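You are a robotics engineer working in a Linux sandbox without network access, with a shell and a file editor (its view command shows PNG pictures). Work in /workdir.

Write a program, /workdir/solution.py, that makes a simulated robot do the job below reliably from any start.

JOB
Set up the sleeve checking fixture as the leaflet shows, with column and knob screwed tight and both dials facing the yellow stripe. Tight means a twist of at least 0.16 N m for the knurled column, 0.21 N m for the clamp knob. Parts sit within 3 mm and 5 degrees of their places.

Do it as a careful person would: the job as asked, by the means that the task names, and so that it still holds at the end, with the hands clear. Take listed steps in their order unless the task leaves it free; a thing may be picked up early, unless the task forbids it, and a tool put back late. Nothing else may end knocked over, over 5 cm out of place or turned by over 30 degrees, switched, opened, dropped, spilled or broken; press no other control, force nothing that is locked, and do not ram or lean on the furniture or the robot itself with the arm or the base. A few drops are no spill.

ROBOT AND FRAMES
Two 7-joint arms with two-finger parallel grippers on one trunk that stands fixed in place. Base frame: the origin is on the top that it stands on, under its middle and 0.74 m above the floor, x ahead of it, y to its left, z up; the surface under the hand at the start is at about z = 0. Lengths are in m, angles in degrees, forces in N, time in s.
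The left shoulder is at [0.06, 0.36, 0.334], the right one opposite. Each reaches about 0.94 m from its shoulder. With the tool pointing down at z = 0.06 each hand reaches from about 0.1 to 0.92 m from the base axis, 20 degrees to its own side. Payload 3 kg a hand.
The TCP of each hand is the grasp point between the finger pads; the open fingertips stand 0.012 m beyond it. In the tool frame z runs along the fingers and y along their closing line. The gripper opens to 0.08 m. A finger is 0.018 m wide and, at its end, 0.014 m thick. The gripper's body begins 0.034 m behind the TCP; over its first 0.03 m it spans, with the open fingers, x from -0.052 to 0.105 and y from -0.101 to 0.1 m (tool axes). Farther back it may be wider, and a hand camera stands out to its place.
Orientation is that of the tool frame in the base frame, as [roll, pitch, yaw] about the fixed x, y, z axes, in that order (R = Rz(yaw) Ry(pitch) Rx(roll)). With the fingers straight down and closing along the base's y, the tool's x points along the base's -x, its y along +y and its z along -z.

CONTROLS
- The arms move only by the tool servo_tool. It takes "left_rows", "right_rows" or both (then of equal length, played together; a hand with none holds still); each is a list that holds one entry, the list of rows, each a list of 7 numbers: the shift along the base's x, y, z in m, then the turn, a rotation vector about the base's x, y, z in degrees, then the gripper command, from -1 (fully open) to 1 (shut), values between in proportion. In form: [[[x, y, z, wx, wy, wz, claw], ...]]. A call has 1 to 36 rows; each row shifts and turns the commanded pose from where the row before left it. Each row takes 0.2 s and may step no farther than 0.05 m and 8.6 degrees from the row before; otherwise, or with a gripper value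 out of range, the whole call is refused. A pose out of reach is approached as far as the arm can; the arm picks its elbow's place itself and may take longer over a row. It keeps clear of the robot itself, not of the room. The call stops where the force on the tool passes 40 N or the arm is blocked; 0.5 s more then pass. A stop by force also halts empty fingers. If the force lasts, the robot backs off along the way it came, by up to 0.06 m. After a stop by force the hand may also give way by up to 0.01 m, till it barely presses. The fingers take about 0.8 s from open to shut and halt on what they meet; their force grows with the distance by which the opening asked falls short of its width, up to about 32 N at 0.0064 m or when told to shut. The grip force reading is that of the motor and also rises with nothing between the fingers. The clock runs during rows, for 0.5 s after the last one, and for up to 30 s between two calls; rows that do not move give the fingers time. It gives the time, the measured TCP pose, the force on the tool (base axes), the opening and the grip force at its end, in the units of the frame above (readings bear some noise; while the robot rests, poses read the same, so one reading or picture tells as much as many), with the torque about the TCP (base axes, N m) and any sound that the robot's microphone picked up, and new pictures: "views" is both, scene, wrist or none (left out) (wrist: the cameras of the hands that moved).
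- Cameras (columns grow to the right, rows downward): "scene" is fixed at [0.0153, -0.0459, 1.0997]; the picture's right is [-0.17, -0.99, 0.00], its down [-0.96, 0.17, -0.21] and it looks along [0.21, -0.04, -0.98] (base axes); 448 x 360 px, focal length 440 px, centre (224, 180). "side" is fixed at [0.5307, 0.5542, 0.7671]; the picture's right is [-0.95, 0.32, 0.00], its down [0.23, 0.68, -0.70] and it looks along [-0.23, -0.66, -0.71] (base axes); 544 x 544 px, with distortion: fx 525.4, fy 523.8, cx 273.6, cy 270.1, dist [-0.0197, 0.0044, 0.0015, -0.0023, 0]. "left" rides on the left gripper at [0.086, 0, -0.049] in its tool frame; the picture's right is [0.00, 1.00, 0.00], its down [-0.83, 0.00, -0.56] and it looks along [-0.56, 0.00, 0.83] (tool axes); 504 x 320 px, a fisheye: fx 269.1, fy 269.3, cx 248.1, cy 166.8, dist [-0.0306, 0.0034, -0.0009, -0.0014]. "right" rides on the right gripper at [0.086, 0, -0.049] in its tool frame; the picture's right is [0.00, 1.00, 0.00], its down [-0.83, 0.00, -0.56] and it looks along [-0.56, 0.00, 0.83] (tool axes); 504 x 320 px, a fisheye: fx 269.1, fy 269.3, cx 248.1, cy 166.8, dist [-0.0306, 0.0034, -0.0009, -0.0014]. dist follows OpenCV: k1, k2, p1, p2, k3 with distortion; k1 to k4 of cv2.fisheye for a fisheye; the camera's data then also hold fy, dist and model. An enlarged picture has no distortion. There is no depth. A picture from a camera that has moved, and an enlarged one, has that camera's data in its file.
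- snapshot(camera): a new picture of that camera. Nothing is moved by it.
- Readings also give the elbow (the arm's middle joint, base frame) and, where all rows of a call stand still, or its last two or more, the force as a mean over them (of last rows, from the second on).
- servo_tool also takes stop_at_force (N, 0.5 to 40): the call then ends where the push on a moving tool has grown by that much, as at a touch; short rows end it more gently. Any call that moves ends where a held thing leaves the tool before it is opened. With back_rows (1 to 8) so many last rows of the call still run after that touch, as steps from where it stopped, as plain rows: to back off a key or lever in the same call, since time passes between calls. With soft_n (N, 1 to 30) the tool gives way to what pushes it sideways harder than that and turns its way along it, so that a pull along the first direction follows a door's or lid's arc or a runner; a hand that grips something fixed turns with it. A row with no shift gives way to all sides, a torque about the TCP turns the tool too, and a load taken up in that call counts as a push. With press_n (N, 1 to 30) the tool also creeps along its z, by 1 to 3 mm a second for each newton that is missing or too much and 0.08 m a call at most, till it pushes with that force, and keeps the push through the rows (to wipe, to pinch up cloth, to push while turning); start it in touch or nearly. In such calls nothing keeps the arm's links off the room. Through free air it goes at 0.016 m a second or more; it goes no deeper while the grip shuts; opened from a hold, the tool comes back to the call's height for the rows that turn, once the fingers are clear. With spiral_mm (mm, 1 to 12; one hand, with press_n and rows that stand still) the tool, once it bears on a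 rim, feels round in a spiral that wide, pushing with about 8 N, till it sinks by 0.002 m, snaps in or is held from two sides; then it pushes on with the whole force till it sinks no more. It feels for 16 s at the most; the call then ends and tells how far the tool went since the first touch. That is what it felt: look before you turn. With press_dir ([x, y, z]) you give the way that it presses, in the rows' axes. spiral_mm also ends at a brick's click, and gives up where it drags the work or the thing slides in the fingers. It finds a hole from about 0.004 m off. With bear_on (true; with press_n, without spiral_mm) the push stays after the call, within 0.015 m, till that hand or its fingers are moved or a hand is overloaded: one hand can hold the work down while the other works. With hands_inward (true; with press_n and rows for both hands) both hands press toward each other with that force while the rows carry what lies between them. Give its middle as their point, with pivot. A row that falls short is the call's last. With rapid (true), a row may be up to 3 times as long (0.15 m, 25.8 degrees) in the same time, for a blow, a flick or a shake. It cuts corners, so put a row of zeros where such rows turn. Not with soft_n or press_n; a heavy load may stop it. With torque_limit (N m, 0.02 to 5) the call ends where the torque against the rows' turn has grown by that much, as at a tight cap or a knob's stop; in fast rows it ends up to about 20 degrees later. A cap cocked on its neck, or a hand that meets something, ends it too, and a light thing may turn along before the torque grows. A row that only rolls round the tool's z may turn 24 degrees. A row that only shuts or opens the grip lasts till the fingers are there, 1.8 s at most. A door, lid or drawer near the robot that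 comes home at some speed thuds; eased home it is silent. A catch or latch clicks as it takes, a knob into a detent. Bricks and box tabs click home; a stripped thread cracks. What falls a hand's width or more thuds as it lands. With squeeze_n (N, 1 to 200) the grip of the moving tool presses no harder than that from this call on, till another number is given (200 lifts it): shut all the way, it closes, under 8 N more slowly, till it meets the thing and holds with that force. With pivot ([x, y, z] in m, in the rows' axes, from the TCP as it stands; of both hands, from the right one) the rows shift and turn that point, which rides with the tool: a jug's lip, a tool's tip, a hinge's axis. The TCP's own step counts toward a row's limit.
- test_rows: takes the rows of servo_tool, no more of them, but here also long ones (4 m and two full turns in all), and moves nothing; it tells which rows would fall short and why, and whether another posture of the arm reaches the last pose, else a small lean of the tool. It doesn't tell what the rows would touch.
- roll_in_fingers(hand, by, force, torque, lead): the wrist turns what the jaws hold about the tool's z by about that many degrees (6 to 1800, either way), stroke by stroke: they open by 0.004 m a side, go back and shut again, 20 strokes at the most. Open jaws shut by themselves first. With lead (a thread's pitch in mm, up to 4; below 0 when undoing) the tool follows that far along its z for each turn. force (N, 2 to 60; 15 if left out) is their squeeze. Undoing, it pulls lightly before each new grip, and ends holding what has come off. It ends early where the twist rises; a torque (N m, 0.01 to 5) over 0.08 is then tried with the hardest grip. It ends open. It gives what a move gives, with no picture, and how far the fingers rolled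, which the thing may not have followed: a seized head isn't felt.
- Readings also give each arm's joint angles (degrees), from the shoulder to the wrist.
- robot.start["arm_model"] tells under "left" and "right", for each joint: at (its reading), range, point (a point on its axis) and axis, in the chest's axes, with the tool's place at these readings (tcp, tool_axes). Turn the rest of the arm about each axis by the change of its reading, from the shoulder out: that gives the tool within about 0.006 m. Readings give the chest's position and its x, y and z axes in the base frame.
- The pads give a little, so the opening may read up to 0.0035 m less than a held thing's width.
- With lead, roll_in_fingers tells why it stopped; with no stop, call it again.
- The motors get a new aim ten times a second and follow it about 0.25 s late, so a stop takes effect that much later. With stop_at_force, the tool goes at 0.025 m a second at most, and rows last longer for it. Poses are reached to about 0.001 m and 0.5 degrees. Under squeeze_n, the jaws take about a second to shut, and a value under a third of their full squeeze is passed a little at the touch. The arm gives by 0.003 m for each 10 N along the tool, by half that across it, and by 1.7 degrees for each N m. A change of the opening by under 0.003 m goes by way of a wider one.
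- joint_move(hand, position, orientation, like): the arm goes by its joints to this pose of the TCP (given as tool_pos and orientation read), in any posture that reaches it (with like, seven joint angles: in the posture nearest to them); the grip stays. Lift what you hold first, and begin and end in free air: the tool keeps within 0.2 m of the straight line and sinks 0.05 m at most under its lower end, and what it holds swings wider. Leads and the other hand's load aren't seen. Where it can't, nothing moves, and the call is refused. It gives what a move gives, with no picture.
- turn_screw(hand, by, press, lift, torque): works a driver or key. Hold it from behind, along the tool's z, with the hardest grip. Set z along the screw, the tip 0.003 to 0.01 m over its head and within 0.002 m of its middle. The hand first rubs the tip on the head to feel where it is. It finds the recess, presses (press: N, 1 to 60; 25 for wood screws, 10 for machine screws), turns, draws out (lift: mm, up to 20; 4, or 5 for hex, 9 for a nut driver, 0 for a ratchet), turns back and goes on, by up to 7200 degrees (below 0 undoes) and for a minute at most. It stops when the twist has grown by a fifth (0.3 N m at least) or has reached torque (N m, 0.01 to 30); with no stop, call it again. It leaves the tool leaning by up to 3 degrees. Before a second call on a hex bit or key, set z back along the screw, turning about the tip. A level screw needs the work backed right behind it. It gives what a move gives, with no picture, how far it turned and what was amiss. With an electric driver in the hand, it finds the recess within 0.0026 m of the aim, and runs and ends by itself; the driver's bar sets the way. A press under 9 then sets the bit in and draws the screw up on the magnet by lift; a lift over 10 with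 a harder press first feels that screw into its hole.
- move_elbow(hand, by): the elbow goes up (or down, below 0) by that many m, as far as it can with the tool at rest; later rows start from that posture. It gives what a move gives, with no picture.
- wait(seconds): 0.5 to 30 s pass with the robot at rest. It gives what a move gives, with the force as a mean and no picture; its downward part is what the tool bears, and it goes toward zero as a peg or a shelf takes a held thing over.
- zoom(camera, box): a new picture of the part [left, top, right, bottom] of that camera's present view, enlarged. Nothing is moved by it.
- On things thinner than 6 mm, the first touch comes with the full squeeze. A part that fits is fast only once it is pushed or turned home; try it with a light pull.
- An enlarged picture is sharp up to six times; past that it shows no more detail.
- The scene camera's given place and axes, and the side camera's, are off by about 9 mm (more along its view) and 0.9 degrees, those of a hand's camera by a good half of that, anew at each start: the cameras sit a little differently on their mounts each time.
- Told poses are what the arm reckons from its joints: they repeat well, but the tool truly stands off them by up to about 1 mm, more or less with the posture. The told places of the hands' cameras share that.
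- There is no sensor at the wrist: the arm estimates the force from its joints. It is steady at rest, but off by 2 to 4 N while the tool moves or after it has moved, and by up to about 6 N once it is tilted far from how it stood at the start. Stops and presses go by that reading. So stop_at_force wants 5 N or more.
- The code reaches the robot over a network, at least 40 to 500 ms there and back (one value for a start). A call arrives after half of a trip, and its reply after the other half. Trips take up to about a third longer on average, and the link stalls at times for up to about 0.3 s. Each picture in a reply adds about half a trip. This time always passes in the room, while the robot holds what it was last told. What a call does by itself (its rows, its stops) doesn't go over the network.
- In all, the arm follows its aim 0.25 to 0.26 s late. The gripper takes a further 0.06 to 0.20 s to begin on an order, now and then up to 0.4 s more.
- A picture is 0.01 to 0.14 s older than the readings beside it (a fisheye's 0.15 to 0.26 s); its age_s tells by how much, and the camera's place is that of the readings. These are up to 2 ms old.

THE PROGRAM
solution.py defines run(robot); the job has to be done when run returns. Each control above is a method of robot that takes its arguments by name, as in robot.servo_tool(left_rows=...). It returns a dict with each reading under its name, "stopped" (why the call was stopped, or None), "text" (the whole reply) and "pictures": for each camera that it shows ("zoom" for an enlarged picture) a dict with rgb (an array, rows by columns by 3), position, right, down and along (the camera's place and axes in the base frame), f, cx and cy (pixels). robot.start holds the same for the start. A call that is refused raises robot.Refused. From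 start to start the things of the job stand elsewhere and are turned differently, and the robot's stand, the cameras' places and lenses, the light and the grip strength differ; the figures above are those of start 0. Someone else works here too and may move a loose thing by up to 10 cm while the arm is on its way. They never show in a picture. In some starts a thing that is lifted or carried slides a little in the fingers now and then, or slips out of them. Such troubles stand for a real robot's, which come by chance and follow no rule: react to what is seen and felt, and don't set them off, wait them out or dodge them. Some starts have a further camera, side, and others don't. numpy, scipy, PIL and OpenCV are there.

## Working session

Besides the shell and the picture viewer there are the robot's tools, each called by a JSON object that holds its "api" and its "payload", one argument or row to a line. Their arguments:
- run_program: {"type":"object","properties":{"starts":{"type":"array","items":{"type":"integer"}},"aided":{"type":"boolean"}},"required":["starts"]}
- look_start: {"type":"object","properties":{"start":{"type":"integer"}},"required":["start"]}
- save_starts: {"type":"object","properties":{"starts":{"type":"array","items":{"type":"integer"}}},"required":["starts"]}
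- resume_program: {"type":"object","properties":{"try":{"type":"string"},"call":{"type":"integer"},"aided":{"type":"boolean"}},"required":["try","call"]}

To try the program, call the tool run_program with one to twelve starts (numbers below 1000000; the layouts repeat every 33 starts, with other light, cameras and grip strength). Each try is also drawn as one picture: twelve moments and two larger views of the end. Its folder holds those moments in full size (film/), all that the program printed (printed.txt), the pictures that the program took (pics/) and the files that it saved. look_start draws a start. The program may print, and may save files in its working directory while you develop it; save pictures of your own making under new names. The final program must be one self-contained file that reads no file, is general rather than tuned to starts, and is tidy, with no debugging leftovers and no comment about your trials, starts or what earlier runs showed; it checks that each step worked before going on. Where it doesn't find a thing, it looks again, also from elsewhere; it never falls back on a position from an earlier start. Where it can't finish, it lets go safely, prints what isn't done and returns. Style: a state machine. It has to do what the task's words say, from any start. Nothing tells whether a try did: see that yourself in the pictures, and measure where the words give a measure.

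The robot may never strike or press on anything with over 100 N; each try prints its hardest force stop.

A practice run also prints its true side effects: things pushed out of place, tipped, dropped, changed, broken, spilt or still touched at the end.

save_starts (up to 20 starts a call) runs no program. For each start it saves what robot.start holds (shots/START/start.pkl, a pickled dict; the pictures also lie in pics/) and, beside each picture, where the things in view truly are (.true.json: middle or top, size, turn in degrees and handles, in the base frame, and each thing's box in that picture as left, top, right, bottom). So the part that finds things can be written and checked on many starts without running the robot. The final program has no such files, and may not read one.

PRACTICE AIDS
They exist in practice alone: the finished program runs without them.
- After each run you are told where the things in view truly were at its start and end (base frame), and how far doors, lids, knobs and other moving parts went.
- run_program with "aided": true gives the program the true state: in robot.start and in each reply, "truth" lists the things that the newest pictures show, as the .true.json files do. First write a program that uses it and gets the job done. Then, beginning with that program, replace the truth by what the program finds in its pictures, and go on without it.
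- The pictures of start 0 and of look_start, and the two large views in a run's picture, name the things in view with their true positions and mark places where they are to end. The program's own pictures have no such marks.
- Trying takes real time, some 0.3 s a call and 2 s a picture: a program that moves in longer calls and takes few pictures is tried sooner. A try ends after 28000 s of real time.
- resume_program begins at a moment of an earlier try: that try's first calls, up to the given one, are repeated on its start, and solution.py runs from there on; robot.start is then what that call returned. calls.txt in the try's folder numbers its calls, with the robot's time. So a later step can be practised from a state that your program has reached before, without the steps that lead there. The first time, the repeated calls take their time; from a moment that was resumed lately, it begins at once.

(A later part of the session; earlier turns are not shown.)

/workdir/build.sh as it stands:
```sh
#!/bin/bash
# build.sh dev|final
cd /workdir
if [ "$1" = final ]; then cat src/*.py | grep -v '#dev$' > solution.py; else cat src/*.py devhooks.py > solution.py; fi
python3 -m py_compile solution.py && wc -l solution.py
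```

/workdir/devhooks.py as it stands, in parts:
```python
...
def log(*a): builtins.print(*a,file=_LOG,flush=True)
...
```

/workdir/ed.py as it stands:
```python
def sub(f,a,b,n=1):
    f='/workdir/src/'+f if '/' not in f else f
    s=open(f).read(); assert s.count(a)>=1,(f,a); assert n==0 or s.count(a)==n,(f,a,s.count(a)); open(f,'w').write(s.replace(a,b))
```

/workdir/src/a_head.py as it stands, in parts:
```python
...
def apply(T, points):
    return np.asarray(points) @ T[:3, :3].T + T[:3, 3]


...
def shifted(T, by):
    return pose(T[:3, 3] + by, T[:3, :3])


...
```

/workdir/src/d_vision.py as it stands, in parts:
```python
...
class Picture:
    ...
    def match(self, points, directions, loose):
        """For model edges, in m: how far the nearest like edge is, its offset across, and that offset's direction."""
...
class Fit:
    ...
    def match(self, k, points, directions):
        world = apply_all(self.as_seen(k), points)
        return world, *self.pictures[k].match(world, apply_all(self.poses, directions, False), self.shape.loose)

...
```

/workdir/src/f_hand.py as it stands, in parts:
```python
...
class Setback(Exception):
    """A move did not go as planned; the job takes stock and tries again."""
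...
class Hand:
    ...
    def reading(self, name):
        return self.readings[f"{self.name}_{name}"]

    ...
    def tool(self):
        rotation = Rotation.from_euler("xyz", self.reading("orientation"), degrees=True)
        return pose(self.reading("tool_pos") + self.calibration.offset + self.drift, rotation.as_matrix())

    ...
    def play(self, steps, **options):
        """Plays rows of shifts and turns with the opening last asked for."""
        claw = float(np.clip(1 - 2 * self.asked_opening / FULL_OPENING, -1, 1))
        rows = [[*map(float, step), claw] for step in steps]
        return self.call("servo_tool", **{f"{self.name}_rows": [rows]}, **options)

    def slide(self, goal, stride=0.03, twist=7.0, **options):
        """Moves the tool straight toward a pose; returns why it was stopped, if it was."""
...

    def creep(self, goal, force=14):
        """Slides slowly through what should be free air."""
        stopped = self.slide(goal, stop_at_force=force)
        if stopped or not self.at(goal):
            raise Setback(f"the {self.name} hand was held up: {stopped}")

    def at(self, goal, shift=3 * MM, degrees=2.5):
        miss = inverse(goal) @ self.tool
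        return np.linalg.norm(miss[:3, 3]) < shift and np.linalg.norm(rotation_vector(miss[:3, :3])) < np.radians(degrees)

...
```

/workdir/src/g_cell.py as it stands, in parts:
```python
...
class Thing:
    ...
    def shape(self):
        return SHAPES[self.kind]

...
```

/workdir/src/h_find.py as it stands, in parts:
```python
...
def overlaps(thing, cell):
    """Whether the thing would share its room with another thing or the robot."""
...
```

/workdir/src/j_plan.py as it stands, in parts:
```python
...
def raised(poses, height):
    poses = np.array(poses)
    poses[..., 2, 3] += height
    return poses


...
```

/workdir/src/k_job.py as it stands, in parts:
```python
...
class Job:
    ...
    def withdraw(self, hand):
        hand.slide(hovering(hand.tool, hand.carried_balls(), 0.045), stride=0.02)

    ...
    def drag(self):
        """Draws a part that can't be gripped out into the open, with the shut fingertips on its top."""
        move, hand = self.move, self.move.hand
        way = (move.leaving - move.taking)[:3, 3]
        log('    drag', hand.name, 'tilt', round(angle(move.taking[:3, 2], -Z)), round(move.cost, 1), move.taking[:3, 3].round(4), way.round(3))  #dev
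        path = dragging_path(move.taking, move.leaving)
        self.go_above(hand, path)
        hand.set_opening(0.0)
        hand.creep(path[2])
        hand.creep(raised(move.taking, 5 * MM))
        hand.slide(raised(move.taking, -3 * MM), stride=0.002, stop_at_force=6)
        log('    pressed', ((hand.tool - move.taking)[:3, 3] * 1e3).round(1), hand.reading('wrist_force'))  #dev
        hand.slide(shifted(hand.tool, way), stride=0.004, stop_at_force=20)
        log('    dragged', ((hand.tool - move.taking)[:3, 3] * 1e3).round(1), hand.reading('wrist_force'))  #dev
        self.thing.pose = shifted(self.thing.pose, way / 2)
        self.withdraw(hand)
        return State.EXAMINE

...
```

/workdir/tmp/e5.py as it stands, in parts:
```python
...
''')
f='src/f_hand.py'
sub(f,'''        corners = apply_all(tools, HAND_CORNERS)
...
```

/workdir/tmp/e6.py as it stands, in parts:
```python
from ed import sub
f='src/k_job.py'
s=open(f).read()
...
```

```bash
cd /workdir; cat src/h_find.py src/i_survey.py
```

```text
# ---------------------------------------------------------------- finding the base, the boards and the leaflet

FOOTPRINTS = {"base": ((-58, 50), (-128, 128)), "pin block": ((-92, 92), (-95, 95)),
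              "parts board": ((-122, 122), (-120, 120)), "leaflet": ((-96, 52), (-210, 210))}
MAP_CELL = 6 * MM
MAP_POINTS = np.stack(np.meshgrid(np.arange(-0.1, 0.85, MAP_CELL), np.arange(-0.85, 0.85, MAP_CELL), [0.012],
                                  indexing="ij"), axis=-1)[:, :, 0]


def cover_map(pictures):
    """The table from above: 1 where something covers the wood, -1 where it is bare, 0 where it wasn't seen."""
    covered, seen = np.zeros((2, *MAP_POINTS.shape[:2]), np.float32)
    for picture in pictures:
        shown = picture.shows(MAP_POINTS)
        bare = picture.colours[picture.index(picture.project(MAP_POINTS)[0])] == WOOD
        covered += shown * np.where(bare, -1, 1)
        seen += shown
    return covered / np.maximum(seen, 1)


def table_outline(pictures):
    bare = cv2.morphologyEx((cover_map(pictures) < 0).astype(np.uint8), cv2.MORPH_OPEN, np.ones((4, 4), np.uint8))
    return cv2.convexHull(MAP_POINTS[bare > 0][:, :2].astype(np.float32))


def footprint_guesses(kind, cover, count=8):
    """Level poses at which the thing's footprint is covered and the wood round it is bare."""
    footprint = box(*FOOTPRINTS[kind], (-100, 100))
    ticks = np.arange(-45, 46) * MAP_CELL
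    around = np.stack(np.meshgrid(ticks, ticks, [0], indexing="ij"), axis=-1)[:, :, 0]
    yaws = np.arange(0, 360, 8)
    responses = []
    for yaw in yaws:
        gap = footprint.gap(around @ turn(Z, yaw))
        within, without = (gap < 0) & (gap > -0.03), (gap >= 0) & (gap < 0.015)
        responses.append(cv2.filter2D(cover, -1, (within / within.sum() - without / without.sum()).astype(np.float32),
                                      borderType=cv2.BORDER_CONSTANT))
    best, best_yaw = np.max(responses, axis=0), yaws[np.argmax(responses, axis=0)]
    guesses = []
    for _ in range(count):
        at = np.unravel_index(best.argmax(), best.shape)
        T = pose(MAP_POINTS[at] * [1, 1, 0], turn(Z, best_yaw[at]))
        middle = footprint.pose[:3, 3]
        guesses += [T @ pose(middle, turn(Z, quarter)) @ pose(-middle) for quarter in (0, 90, 180, 270)]
        best[np.linalg.norm(MAP_POINTS - MAP_POINTS[at], axis=-1) < 0.02] = -np.inf
    return np.array(guesses)


def showing(pictures, shape, poses, share=0.15):
    """The pictures that hold a fair part of the shape at any of these poses."""
    points = apply_all(np.array(poses), shape.points[:60])
    return [picture for picture in pictures if picture.inside(picture.project(points)[0]).mean(axis=1).max() > share]


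def find_large(kind, pictures, cell, slack=2.5 * MM):
    """The base, a board or the leaflet, or None."""
    shape = SHAPES[kind]
    cover = cover_map(pictures)
    cover[clearance([solid for thing in cell.things for solid in thing.solids()],
                    MAP_POINTS[..., None, :] * [1, 1, 0.3]) < 8 * MM] = -1
    guesses = footprint_guesses(kind, cover)
    fit = Fit(shape, guesses, showing(pictures, shape, guesses, 0.25), cell.solids(), LEVEL, samples=150)
    fit.refine(12, 6, 3).keep(4, slack)
    if kind == "leaflet":
        guesses = [T @ pose(panels * LEAFLET_PANEL * MM * Y) for T in fit.poses[:2] for panels in range(-2, 3)]
        fit = Fit(shape, guesses, showing(pictures, shape, guesses, 0.1), cell.solids(), LEVEL, samples=150).refine(6)
    fit.refine(3, 1.5, 0.7).keep(1, slack)
    return Thing(kind, fit.poses[0], 1.0) if fit.score[0] > FAINT_FIT else None


def sighting_of_base(picture, guess):
    """The picture, points of the base and the pixels at which it shows them, or None."""
    shape = SHAPES["base"]
    offsets = np.arange(-12, 13, 6) * MM
    fit = Fit(shape, [shifted(guess, [x, y, 0]) for x in offsets for y in offsets], [picture], spread=(20, 20, 10, 2, 2, 3))
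    fit.refine(4, 2).keep(3)
    fit.samples = 600
    fit.refine(1, 0.4).keep(1)
    points = MM * np.array([(x, y, BASE_TOP) for x in (-45, 0, 35) for y in (-70, 0, 70)])
    return (picture, points, picture.project(apply(fit.as_seen(0)[0], points))[0]) if fit.score[0] > 0.4 else None


def calibrate(calibrations, groups, base):
    """Finds how the cameras sit and where the base stands, so that all sightings of it agree.

    The sightings of a group were made from one posture and share the arm's error there.
    """
    start = base.pose.copy()
    own_end = 3 + 9 * len(calibrations)
    likely = np.r_[np.full(3, 0.1), np.tile(np.repeat([0.008, 0.012, 0.0005], 3), len(calibrations)),
                   np.tile(np.repeat([0.0005, 0.0015], 3), len(groups))]

    def misfits(values):
        base.pose = start @ nudge(np.r_[values[:2], 0, 0, 0, values[2]])
        for calibration, own in zip(calibrations, values[3:own_end].reshape(-1, 9)):
            calibration.mount_fix, calibration.offset = nudge(own[:6]), own[6:]
        rows = [values / likely]
        for group, error in zip(groups, values[own_end:].reshape(-1, 6)):
            for picture, points, pixels in group:
                found, depth = picture.project(apply(base.pose @ nudge(error), points))
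                rows.append(((found - pixels) * depth[:, None] / picture.f).ravel() / (0.3 * MM))
        return np.concatenate(rows)

    best = least_squares(misfits, 0 * likely, loss="soft_l1", f_scale=2, x_scale=likely).x
    misfits(best)
    log('calibrated', np.abs(misfits(best)[len(likely):]).mean().round(2), (best[3:own_end] * 1e3).round(1).tolist(), (best[own_end:].reshape(-1, 6)[:, :3] * 1e3).round(1).tolist())  #dev


# ---------------------------------------------------------------- finding the loose parts

COUNTS = {"bridge": 1, "spigot": 1, "knob": 1, "sleeve": 1, "column": 1, "pillar": 1, "dial": 2, "bush": 2, "button": 3,
          "washer": 1}
GROUNDS = "base", "pin block", "parts board"
PIN_LENGTHS = {"button": 13, "spigot": 13, "pillar": 13, "bush": 11}


def leanings(*rings):
    """Rotations that lean z by each (degrees, count) ring's angle, in count directions, and keep x level."""
    return np.array([turn(Z, 360 * k / count) @ turn(X, degrees) for degrees, count in rings for k in range(count)])


ANY_WAY = leanings((0, 1), (30, 6), (60, 8), (90, 16), (180, 1))
FACE_UP = turn(Y, 90)

# Patches of colour that betray a part: kind, classes, least and greatest half width in mm, height of their middle
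BLOBS = [("button", [BRASS, GLARE], 3.5, 12, 19), ("bush", [BRASS, GLARE], 3.5, 14, 15), ("spigot", [ORANGE], 6, 26, 24),
         ("knob", [RED], 6, 24, 12), ("column", [DARK], 6, 16, 30), ("column", [DARK, PALE, GLARE], 9, 16, 30),
         ("pillar", [DARK, PALE, GLARE], 5, 12, 42)]

# Round rims that betray a part: kind, radius, the rim's pose on the part, the ways in which it may lean
RIMS = [("sleeve", 28, pose(30 * MM * Z), leanings((0, 1), (30, 6), (80, 12))),
        ("washer", 13, pose(8 * MM * Z), leanings((0, 1), (33, 8))),
        ("column", 13, pose(58 * MM * Z), leanings((0, 1))),
        ("pillar", 10, pose(71 * MM * Z), leanings((0, 1))),
        ("dial", 21.5, pose(DIAL_CENTRE * MM * Z - 9 * MM * X, FACE_UP.T),
         leanings((0, 1), (28, 8), (52, 12), (72, 18), (90, 20)))]


def ground_under(point, cell):
    """The height of the table, board or base under a point."""
    tops = [solid.pose[2, 3] + solid.half[2] for thing in cell.of_kind(*GROUNDS)
            for solid in thing.solids() if solid.gap(np.r_[point[:2], solid.pose[2, 3]]) < 0]
    return max(tops, default=0.0)


def resting(shape, rotations, anchor, picture, pixel, cell):
    """The poses in which the shape, so turned, rests with its anchor point seen at the pixel."""
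    rises = -((shape.skin - anchor) @ rotations[:, 2].T).min(axis=0)
    ground = ground_under(picture.on_level(pixel, np.median(rises) + 0.01), cell)
    return [pose(picture.on_level(pixel, rise + ground) - R @ anchor, R) for R, rise in zip(rotations, rises)]


def peaks(values, apart, least):
    """Pixels of the local maxima of a map, highest first."""
    apart = int(apart) | 1
    tops = np.argwhere((values >= cv2.dilate(values, np.ones((apart, apart), np.uint8))) & (values > least))
    return tops[np.argsort(-values[tuple(tops.T)])][:, ::-1]


def millimetre(picture):
    """About how many pixels a millimetre on the table spans."""
    return MM * picture.f / distance(picture.on_level(picture.size / 2, 0.015), picture.eye)


def blob_sites(picture, classes, least, most, base):
    """The middles of patches of these colours and of about this half width, the base's yellow left out."""
    scale = millimetre(picture)
    mask = np.isin(picture.colours, classes).astype(np.uint8)
    behind = picture.on_level(np.column_stack([columns, rows]), 0.0)
    for patch in YELLOW_PATCHES if BRASS in classes else ():
        mask[rows, columns] &= ~patch.moved(base.pose).hides(behind, picture.eye)
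    outlines = cv2.findContours(mask, cv2.RETR_CCOMP, cv2.CHAIN_APPROX_SIMPLE)[0]
    for outline in outlines:
        if cv2.contourArea(outline) < np.pi * (6 * scale) ** 2:
            cv2.drawContours(mask, [outline], -1, 1, cv2.FILLED)
    width = cv2.GaussianBlur(cv2.distanceTransform(np.pad(mask, 1), cv2.DIST_L2, 5)[1:-1, 1:-1], (0, 0), scale) / scale
    return [pixel for pixel in peaks(width, 12 * scale, least * 0.8) if width[pixel[1], pixel[0]] < most]


def rim_sites(picture, radius, height, rotations, free):
    """Pixels at which circles of this radius have their middle, each with the way that it leans."""
    scale = millimetre(picture) / 2
    points = picture.on_level(picture.edges[free], height)
    along = picture.on_level((picture.edges + picture.edge_normals[:, ::-1] * [-1, 1])[free], height) - points
    planes = unit(np.cross(points - picture.eye, along))
    size = picture.size // 2
    votes = np.zeros((len(rotations), size[1], size[0]), np.float32)
    for layer, rotation in zip(votes, rotations):
        inward = radius * MM * unit(planes - np.outer(planes @ rotation[:, 2], rotation[:, 2]))
        pixels = picture.project(np.vstack([points + inward, points - inward]))[0]
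        pixels = np.rint(pixels[picture.inside(pixels)] / 2).astype(int)
        np.add.at(layer, (pixels[:, 1], pixels[:, 0]), 1)
        blur = (0.6 + 0.04 * radius) * scale
        layer[:] = cv2.GaussianBlur(layer, (0, 0), blur) * blur ** 2 / (2 * radius * scale)
    best = votes.max(axis=0)
    return [(2 * pixel, rotations[np.argsort(-votes[:, pixel[1], pixel[0]])[:2 + len(rotations) // 3]])
            for pixel in peaks(best, 1.2 * radius * scale, 0.2)[:5]]


def bridge_guesses(picture, cell):
    count, labels, stats, _ = cv2.connectedComponentsWithStats((picture.colours == BLUE).astype(np.uint8))
    for label in np.flatnonzero(stats[:, cv2.CC_STAT_AREA] > 250 * millimetre(picture) ** 2)[1:]:
        points = picture.on_level(np.argwhere(labels == label)[::7, ::-1], 0.018)
        points = points[picture.shows(points, [solid for thing in cell.of_kind("leaflet") for solid in thing.solids()])]
        if len(points) > 30:
            middle = points.mean(axis=0)
            along = np.linalg.svd(points - middle, full_matrices=False)[2][0]
            reach = (points - middle) @ along
            yield middle, [pose(middle + along * (end - 0.092 * np.sign(end)), axes(Z, np.cross(along, Z)) @ R)
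                           @ pose(-6 * MM * Z) for end in (reach.min(), reach.max())
                           for R in (np.eye(3), turn(X, 15), turn(X, -15), turn(Y, 25), turn(Y, -25), turn(Y, 90))]


def sites(kind, picture, cell):
    """Places in a picture that may show a part of this kind, each with guesses of its pose."""
    shape = SHAPES[kind]
    taken = cell.fixed + [solid for thing in cell.things if thing.kind not in GROUNDS for solid in thing.solids()]
    if kind == "bridge":
        yield from bridge_guesses(picture, cell)
    for block, (owner, x, y, _) in itertools.product(cell.of_kind("pin block"), PIN_BLOCK_HOLES):
        stored = block.pose @ pose(MM * np.array([x, y, PIN_BLOCK_TOP - PIN_LENGTHS.get(kind, 0)]))
        fits = owner == kind or (owner, kind) == ("bush", "button")
        if fits and picture.shows(apply(stored, shape.middle)[None])[0]:
            yield apply(stored, shape.middle), [stored]
    for seat in cell.open_seats(kind):
        if picture.shows(apply(seat.pose, shape.middle)[None])[0] and seat.tries:
            yield apply(seat.pose, shape.middle), [seat.pose, shifted(seat.pose, Z * seat.depth * MM / 2)]
    for _, classes, least, most, height in (blob for blob in BLOBS if blob[0] == kind):
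        for pixel in blob_sites(picture, classes, least, most, *cell.of_kind("base")):
            place = picture.on_level(pixel, BASE_TOP * MM)
            if cell.on_table(place) and picture.shows(place[None], taken)[0]:
                yield place, resting(shape, ANY_WAY, height * MM * Z, picture, pixel, cell)
    for _, radius, rim, rotations in (rim for rim in RIMS if rim[0] == kind):
        height = 0.008 + (0.018 if kind == "dial" else rim[2, 3])
        free = picture.shows(picture.on_level(picture.edges, 0.004), taken) & ~picture.claimed[1:]
        for pixel, leans in rim_sites(picture, radius, height, rotations, free):
            guesses = resting(shape, leans @ rim[:3, :3].T, rim[:3, 3], picture, pixel, cell)
            yield picture.on_level(pixel, height), guesses + [T @ flipped(kind) for T in guesses]


def about_dial(axis, degrees):
    return pose(DIAL_CENTRE * MM * Z, turn(axis, degrees)) @ pose(-DIAL_CENTRE * MM * Z)


def flipped(kind):
    """The turn that puts a part the other way up in the same room."""
    middle = SHAPES[kind].middle
    return about_dial(Z, 180) if kind == "dial" else pose(middle, turn(X, 180)) @ pose(-middle)


def shaken(T, shape, count=16):
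    """The pose and some that lie a little off it."""
    about = pose(shape.middle)
    steps = np.random.default_rng(1).normal(size=(count, 6)) * np.repeat([0.7 * MM, 0.06], 3)
    return [T] + [T @ about @ nudge(step) @ inverse(about) for step in steps]


def best_fit(kind, guesses, pictures, blockers, samples=120):
    """The pose, near one of the guesses, that suits the pictures best, and its score."""
    shape = SHAPES[kind]
    pictures = showing(pictures, shape, guesses)[-4:]
    fit = Fit(shape, guesses, pictures, blockers, samples=60).refine(4, 2).keep(4)
    if kind == "dial" and fit.score[0] > 0.12:
        spins = [T @ about_dial(X, degrees) for T in fit.poses for degrees in range(0, 360, 10)]
        fit = Fit(shape, spins, pictures, blockers, samples=90).refine(2).keep(4)
    if fit.score[0] > 0.22:
        guesses = [*fit.poses[1:], *shaken(fit.poses[0], shape)]
        guesses += [fit.poses[0] @ flipped(kind), *(fit.poses[0] @ pose(k * 6 * MM * X) for k in (-2, -1, 1, 2))]
        fit = Fit(shape, guesses, pictures, blockers, samples=samples).refine(1.5, 0.7).keep(1)
    return fit.poses[0], fit.score[0]


def settled(thing, pictures, cell):
    """A pose that stands flat on what is under it, if the pictures bear that out; else the pose as it is."""
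    shape, T = thing.shape, thing.pose
    up = min(((X, -X) if thing.kind == "dial" else (Z, -Z)), key=lambda axis: angle(T[:3, :3] @ axis, Z))
    if angle(T[:3, :3] @ up, Z) > 14:
        return T
    rotation = aligning(T[:3, :3] @ up, Z) @ T[:3, :3]
    ground = ground_under(thing.middle, cell)
    height = -((shape.skin - shape.middle) @ rotation[2]).min()
    levels = {ground, ground - PIN_LENGTHS.get(thing.kind, 0) * MM}
    guesses = [pose(np.r_[thing.middle[:2], level + height] - rotation @ shape.middle, rotation)
               for level in levels if abs(level + height - thing.middle[2]) < 7 * MM and level >= 0]
    if not guesses:
        return T
    pictures, blockers = showing(pictures, shape, guesses)[-4:], cell.solids(but=[thing])
    flat = Fit(shape, guesses, pictures, blockers, LEVEL, samples=200).refine(2, 1, 0.5).keep(1)
    loose = Fit(shape, [T], pictures, blockers, samples=200).refine(1, 0.5).keep(1)
    return flat.poses[0] if flat.score[0] > 0.93 * loose.score[0] - 0.01 else T


def overlaps(thing, cell):
    """Whether the thing would share its room with another thing or the robot."""
    entered = any(np.isfinite(seat.height_of(thing)) for seat in cell.open_seats(thing.kind))
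    others = [other for other in cell.of_kind("leaflet", *COUNTS) if other is not thing and not (entered and other.fitted)
              and (other.kind == thing.kind or other.score > min(FAIR_FIT, thing.score))]
    sunk = clearance([solid for other in others for solid in other.solids()],
                     apply(thing.pose, thing.shape.skin)[:, None]) < -2 * MM
    grounds = cell.fixed + [solid for ground in cell.of_kind(*GROUNDS) for solid in ground.solids()]
    return (sunk.mean() > 0.06 or clearance(grounds, thing.middle[None]) < -7 * MM
            or any(distance(thing.middle, other.middle) < 7 * MM for other in others))


def candidates(kind, pictures, cell):
    """Things of this kind that the pictures may show, the clearest first."""
    found, tried = [], []
    for picture in pictures:
        for place, guesses in sites(kind, picture, cell):
            if cell.on_table(place) and all(distance(place, other) > (0.004 if score < CLEAR_FIT else 0.012)
                                            for other, score in tried):
                thing = Thing(kind, *best_fit(kind, guesses, pictures, cell.solids()))
                tried.append((place, thing.score))
                if thing.score > FAINT_FIT:
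                    found.append(thing)
    return sorted(found, key=lambda thing: -thing.score)


# ---------------------------------------------------------------- looking over the table

def sweep_spots(round_number):
    """Spots that cover the table row by row; each round takes other ones."""
    xs, ys = ((0.13, 0.33, 0.53), np.linspace(0.6, -0.6, 7)) if round_number % 2 == 0 else (
        (0.05, 0.23, 0.43, 0.6), np.linspace(-0.7, 0.7, 8))
    return [np.array([x, y, 0.01]) for row, y in enumerate(ys) for x in xs[::1 - 2 * (row % 2)]]


def overview(cell, spot, round_number=0):
    return cell.look(spot, 0.145, 0.42 - 0.04 * min(round_number, 2), ((86, 70, 55), (68, 82, 55))[round_number > 0])


def base_sightings(cell, hand, base):
    """Groups of sightings of the base: one with only the wrist turning between them, the others single."""
    top = apply(base.pose, BASE_TOP * MM * Z)
    q, strain = hand.arm.postures(pose(top + 0.13 * Z, TOOL_DOWN) @ SPINS[::4])
    rolled, singles = [], []
    for roll in np.linspace(hand.arm.low[6] + 0.5, hand.arm.high[6] - 0.5, 4):
        with suppress(Setback):
            cell.travel(hand, np.r_[q.reshape(-1, 7)[strain.argmin(), :6], roll])
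            rolled.append(cell.picture(hand, top, 0.1))
    for span, elevations in ((0.25, (86, 75)), (0.4, (55, 65)), (0.3, (35, 45))):
        singles.append(cell.look(top, 0.11, span, elevations, list(filter(None, singles)), base, [hand]))
    groups = [[sighting_of_base(picture, base.pose) for picture in group if picture]
              for group in (rolled, *zip(singles))]
    return [list(filter(None, group)) for group in groups]


def find_furnishings(cell, pictures):
    """Adds the boards and the leaflet that the pictures show and that aren't known yet."""
    for kind in ("parts board", "pin block", "leaflet"):
        if not cell.of_kind(kind):
            cell.things += filter(None, [find_large(kind, pictures, cell, 5 * MM)])
    for picture in pictures:
        cell.explain(picture)


def guesses_from(picture, thing, cell):
    """Poses near the thing's believed place that one picture suggests, at several distances from the camera."""
    for place, poses in sites(thing.kind, picture, cell):
        if distance(place[:2], thing.middle[:2]) < max(thing.shape.radius, 0.025):
            T = best_fit(thing.kind, poses, [picture], cell.solids())[0]
            ray = unit(apply(T, thing.shape.middle) - picture.eye)
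            yield from (*poses, *(shifted(T, depth * MM * ray) for depth in range(-15, 16, 5)))


def examine(cell, thing):
    """Looks at a part from close by and from two sides or more. It is kept, in its true pose, only if it is there."""
    shape, pictures, best = thing.shape, [], (thing.pose, 0.0, [])
    guesses = [*shaken(thing.pose, shape, 6), thing.pose @ flipped(thing.kind)]
    before = thing.middle  #dev
    cell.forget(thing)
    while len(pictures) < 4 and (not best[2] or 0.8 * FAINT_FIT < best[1] < FAIR_FIT):
        picture = cell.look(thing.middle, shape.radius + 0.035, 0.25 + shape.radius / 2, (56, 70, 45, 84), pictures)
        if picture is None:
            break
        guesses += guesses_from(picture, thing, cell)
        for pair in ((other, picture) for other in pictures if distance(other.eye, picture.eye) > 0.05):
            best = max(best, (*best_fit(thing.kind, guesses, pair, cell.solids(), 250), pair), key=lambda fit: fit[1])
        pictures.append(picture)
    thing.pose, thing.score, pair = best
    log('  examine', thing.kind, round(thing.score, 2), before.round(3), '->', thing.middle.round(4), 'tilt', round(angle(thing.pose[:3, 2], Z)), [p.n for p in pictures], [p.n for p in pair], overlaps(thing, cell), TRUTH(thing))  #dev
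    if thing.score < GOOD_FIT or overlaps(thing, cell):
        return False
    thing.pose = settled(thing, pair, cell)
    cell.things.append(thing)
    for other in sorted(cell.of_kind(thing.kind), key=lambda each: each.score)[:-COUNTS[thing.kind]]:
        if other.doubtful and other is not thing:
            cell.forget(other)
    return True


def missing_kinds(cell):
    return [kind for kind, count in COUNTS.items() if sum(not thing.doubtful for thing in cell.of_kind(kind)) < count]


def find_parts(cell, pictures, kinds):
    """Adds the missing parts that the pictures show and a close look bears out."""
    doubted = []
    for thing in sorted((each for kind in kinds for each in candidates(kind, pictures, cell)),
                        key=lambda each: -each.score):
        if thing.kind not in missing_kinds(cell) or overlaps(thing, cell):
            continue
        log(' candidate', thing.kind, round(thing.score, 2), thing.middle.round(3), TRUTH(thing))  #dev
        like = [place for kind, place in doubted if kind == thing.kind]
        if len(like) < 4 and all(distance(place, thing.middle) > 0.02 for place in like):
            place = thing.middle
            if not examine(cell, thing):
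                doubted.append((thing.kind, place))


def survey(cell):
    """Finds the base, tunes both cameras on it, and finds all else that lies in plain view."""
    pictures = []
    for round_number in range(2):
        pictures += filter(None, (overview(cell, spot, round_number) for spot in sweep_spots(round_number)))
        for hand in cell.hands:
            hand.calibration.learn_wood([picture for picture in pictures if picture.calibration is hand.calibration])
        base = find_large("base", pictures, cell, 20 * MM)
        if base:
            break
    else:
        raise Setback("the fixture's base was not found")
    cell.things = [base]
    groups = [group for hand in sorted(cell.hands, key=cell.is_parked) for group in base_sightings(cell, hand, base)]
    log('sightings', [len(g) for g in groups])  #dev
    calibrate([hand.calibration for hand in cell.hands], groups, base)
    cell.seats, cell.outline = seats_on(base), table_outline(pictures)
    find_furnishings(cell, pictures)
    log('large', [(t.kind, t.pose[:3, 3].round(4).tolist()) for t in cell.things])  #dev
    find_parts(cell, pictures, COUNTS)
    for kind in missing_kinds(cell):
        search(cell, kind, None, 1)
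    return base


def search(cell, kind, near, rounds=3):
    """Looks for the missing parts of a kind, first round this place or their board and then all over the table."""
    for board in cell.of_kind("pin block" if kind in PIN_LENGTHS else "parts board")[:near is None]:
        near = board.middle
    for round_number in range(1, rounds + 1):
        spots = sweep_spots(round_number)
        if near is not None:
            near = near * [1, 1, 0] + 0.01 * Z
            spots = [near] + sorted(spots, key=lambda spot: distance(spot, near))
        for spot in spots:
            if kind not in missing_kinds(cell):
                return
            pictures = [overview(cell, spot, round_number)] if cell.on_table(spot, -0.08) else []
            if any(pictures):
                find_furnishings(cell, pictures)
                find_parts(cell, pictures, missing_kinds(cell))
```

```bash
cd /workdir; grep -n "_FIT *[,=]" src/d_vision.py src/a_head.py | head; grep -h "washer" runs/03[45]_start90/log.txt | cut -c1-220 | head -30; echo; echo "examine scores for true (err<5mm) vs false"; python3 - <<'E'
import re,glob,collections,numpy as np
T=collections.defaultdict(list);F=collections.defaultdict(list)
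for f in glob.glob('runs/03[1-7]_start*/log.txt'):
    for l in open(f):
        m=re.match(r'\s+examine (\w+) ([\d.]+) .*-> \[(.*?)\] tilt (\d+).* (True|False) \| truth err \[(.*?)\]',l)
        if m:
            e=np.linalg.norm([float(v) for v in m[6].split()]); s=float(m[2])
            if m[5]=='False' and s>0.35:
                (T if e<8 else F)[m[1]].append((s,f[5:16],m[3]))
for k in T:
    t=np.array([v[0] for v in T[k]]); print(k,len(t),np.percentile(t,[0,2,10,50,90]).round(2),'false:',sorted(F[k])[-5:])
E
```

```text
src/d_vision.py:175:FAINT_FIT, GOOD_FIT, FAIR_FIT, CLEAR_FIT = 0.3, 0.4, 0.48, 0.6
 candidate washer 0.37 [0.062 0.446 0.021] | truth err [-405.2  789.8   17. ] tilt 0 yaw 54.0
  examine washer 0.66 [0.062 0.446 0.021] -> [0.0482 0.4464 0.0027] tilt 134 [63, 64, 65] [64, 65] False | truth err [-418.8  790.4   -1.3] tilt 0 yaw 54.0
EXAMINE washer t=1016 real=861 cpu=107
  examine washer 0.63 [0.048 0.446 0.003] -> [0.0475 0.4481 0.0038] tilt 135 [124, 125, 126] [124, 126] False | truth err [-4.195e+02  7.921e+02 -2.000e-01] tilt 0 yaw 54.0
PLAN washer t=1034 real=875 cpu=111
   !! PLAN there is no way to grip the washer
RECOVER washer t=1034 real=878 cpu=114
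CHOOSE washer t=1038 real=879 cpu=114
EXAMINE washer t=1038 real=879 cpu=114
  examine washer 0.64 [0.048 0.448 0.004] -> [0.0464 0.4501 0.0057] tilt 45 [127, 128, 129] [128, 129] False | truth err [-420.6  794.1    1.7] tilt 0 yaw 54.0
PLAN washer t=1049 real=891 cpu=117
   !! PLAN there is no way to grip the washer
RECOVER washer t=1049 real=893 cpu=119
CHOOSE washer t=1053 real=894 cpu=119
EXAMINE washer t=1053 real=894 cpu=119
  examine washer 0.69 [0.046 0.45  0.006] -> [0.0476 0.4479 0.0039] tilt 45 [130, 131, 132] [130, 132] False | truth err [-4.194e+02  7.919e+02 -1.000e-01] tilt 0 yaw 54.0
PLAN washer t=1063 real=905 cpu=122
   !! PLAN there is no way to grip the washer
RECOVER washer t=1063 real=908 cpu=125
CHOOSE washer t=1067 real=910 cpu=125
EXAMINE washer t=1067 real=910 cpu=125
  examine washer 0.64 [0.048 0.448 0.004] -> [0.0477 0.4487 0.0042] tilt 45 [133, 134, 135] [133, 135] False | truth err [-4.193e+02  7.927e+02  2.000e-01] tilt 0 yaw 54.0
PLAN washer t=1078 real=922 cpu=128
   !! PLAN there is no way to grip the washer
RECOVER washer t=1078 real=924 cpu=131
CHOOSE washer t=1082 real=925 cpu=131
EXAMINE washer t=1082 real=925 cpu=131
  examine washer 0.68 [0.048 0.449 0.004] -> [0.048  0.4473 0.0033] tilt 45 [136, 137, 138] [137, 138] False | truth err [-4.190e+02  7.913e+02 -7.000e-01] tilt 0 yaw 54.0
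PLAN washer t=1093 real=935 cpu=134
   !! PLAN there is no way to grip the washer

examine scores for true (err<5mm) vs false
column 86 [0.52 0.56 0.64 0.7  0.73] false: []
spigot 79 [0.7  0.71 0.74 0.84 0.87] false: []
bush 136 [0.6  0.62 0.72 0.77 0.8 ] false: []
knob 119 [0.5  0.52 0.57 0.62 0.82] false: []
button 257 [0.36 0.38 0.73 0.8  0.83] false: [(0.48, '031_start9/', '0.2854 0.1216 0.0225'), (0.48, '031_start9/', '0.2855 0.1215 0.0222'), (0.63, '031_start9/', ' 0.2965  0.1015 -0.0013'), (0.77, '035_start86', '0.2332 0.27   0.0124'), (0.79, '035_start86', '0.2328 0.2703 0.0115')]
bridge 66 [0.64 0.64 0.71 0.82 0.86] false: []
sleeve 83 [0.52 0.57 0.6  0.64 0.67] false: []
washer 69 [0.61 0.62 0.64 0.71 0.74] false: [(0.64, '035_start90', '0.0464 0.4501 0.0057'), (0.64, '035_start90', '0.0477 0.4487 0.0042'), (0.66, '035_start90', '0.0482 0.4464 0.0027'), (0.68, '035_start90', '0.048  0.4473 0.0033'), (0.69, '035_start90', '0.0476 0.4479 0.0039')]
dial 171 [0.48 0.52 0.56 0.62 0.67] false: [(0.4, '031_start7/', '0.3397 0.1631 0.1055'), (0.5, '031_start7/', '0.33   0.1639 0.1104')]
pillar 67 [0.58 0.61 0.64 0.69 0.72] false: [(0.39, '031_start7/', ' 0.5091 -0.2167  0.0386'), (0.39, '034_start41', ' 0.1564 -0.2849  0.0391'), (0.42, '031_start17', ' 0.1938 -0.1891  0.0334'), (0.42, '034_start41', ' 0.192  -0.2989  0.0554'), (0.59, '034_start41', ' 0.1932 -0.2997  0.0557')]
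```

```bash
cd /workdir; cat > tmp/e1.py <<'E'
from ed import sub
sub('src/k_job.py','''        hand.creep(raised(move.taking, 5 * MM))
        hand.slide(raised(move.taking, -3 * MM), stride=0.002, stop_at_force=6)
        log('    pressed', ((hand.tool - move.taking)[:3, 3] * 1e3).round(1), hand.reading('wrist_force'))  #dev
        hand.slide(shifted(hand.tool, way), stride=0.004, stop_at_force=20)
        log('    dragged', ((hand.tool - move.taking)[:3, 3] * 1e3).round(1), hand.reading('wrist_force'))  #dev
        self.thing.pose = shifted(self.thing.pose, way / 2)
        self.withdraw(hand)
''','''        hand.creep(raised(move.taking, 6 * MM), leeway=8 * MM)
        if hand.slide(raised(hand.tool, move.taking[2, 3] - hand.tool[2, 3] - 4 * MM), stride=0.002, stop_at_force=6):
            log('    pressed', ((hand.tool - move.taking)[:3, 3] * 1e3).round(1), hand.reading('wrist_force'))  #dev
            hand.play([np.zeros(6)] * 3 + [np.r_[way / 12, 0, 0, 0]] * 12, press_n=6, press_dir=[0, 0, -1])
            log('    dragged', ((hand.tool - move.taking)[:3, 3] * 1e3).round(1), hand.reading('wrist_force'))  #dev
            self.thing.pose = shifted(self.thing.pose, 0.8 * way)
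        self.withdraw(hand)
''')
sub('src/f_hand.py','''    def creep(self, goal, force=14):
        """Slides slowly through what should be free air."""
        stopped = self.slide(goal, stop_at_force=force)
        if stopped or not self.at(goal):
            raise Setback(f"the {self.name} hand was held up: {stopped}")
''','''    def creep(self, goal, leeway=3 * MM):
        """Slides slowly through what should be free air."""
        stopped = self.slide(goal, stop_at_force=14)
        if stopped or not self.at(goal, leeway):
            raise Setback(f"the {self.name} hand was held up: {stopped or 'out of reach'}")
''')
sub('src/i_survey.py','''    if thing.score < GOOD_FIT or overlaps(thing, cell):
        return False
''','''    if thing.score < GOOD_FIT or overlaps(thing, cell) or apply(thing.pose, shape.skin)[:, 2].min() < -5 * MM:
        return False
''')
E
PYTHONPATH=. python3 tmp/e1.py; grep -n "creep(" src/*.py; ./build.sh dev
```

```text
src/f_hand.py:86:    def creep(self, goal, leeway=3 * MM):
src/k_job.py:180:        hand.creep(backed_off(move.taking))
src/k_job.py:309:        hand.creep(path[2])
src/k_job.py:310:        hand.creep(raised(move.taking, 6 * MM), leeway=8 * MM)
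src/k_job.py:366:        hand.creep(raised(seated @ inverse(hand.hold), (seat.depth + 6) * MM))
2787 solution.py
```

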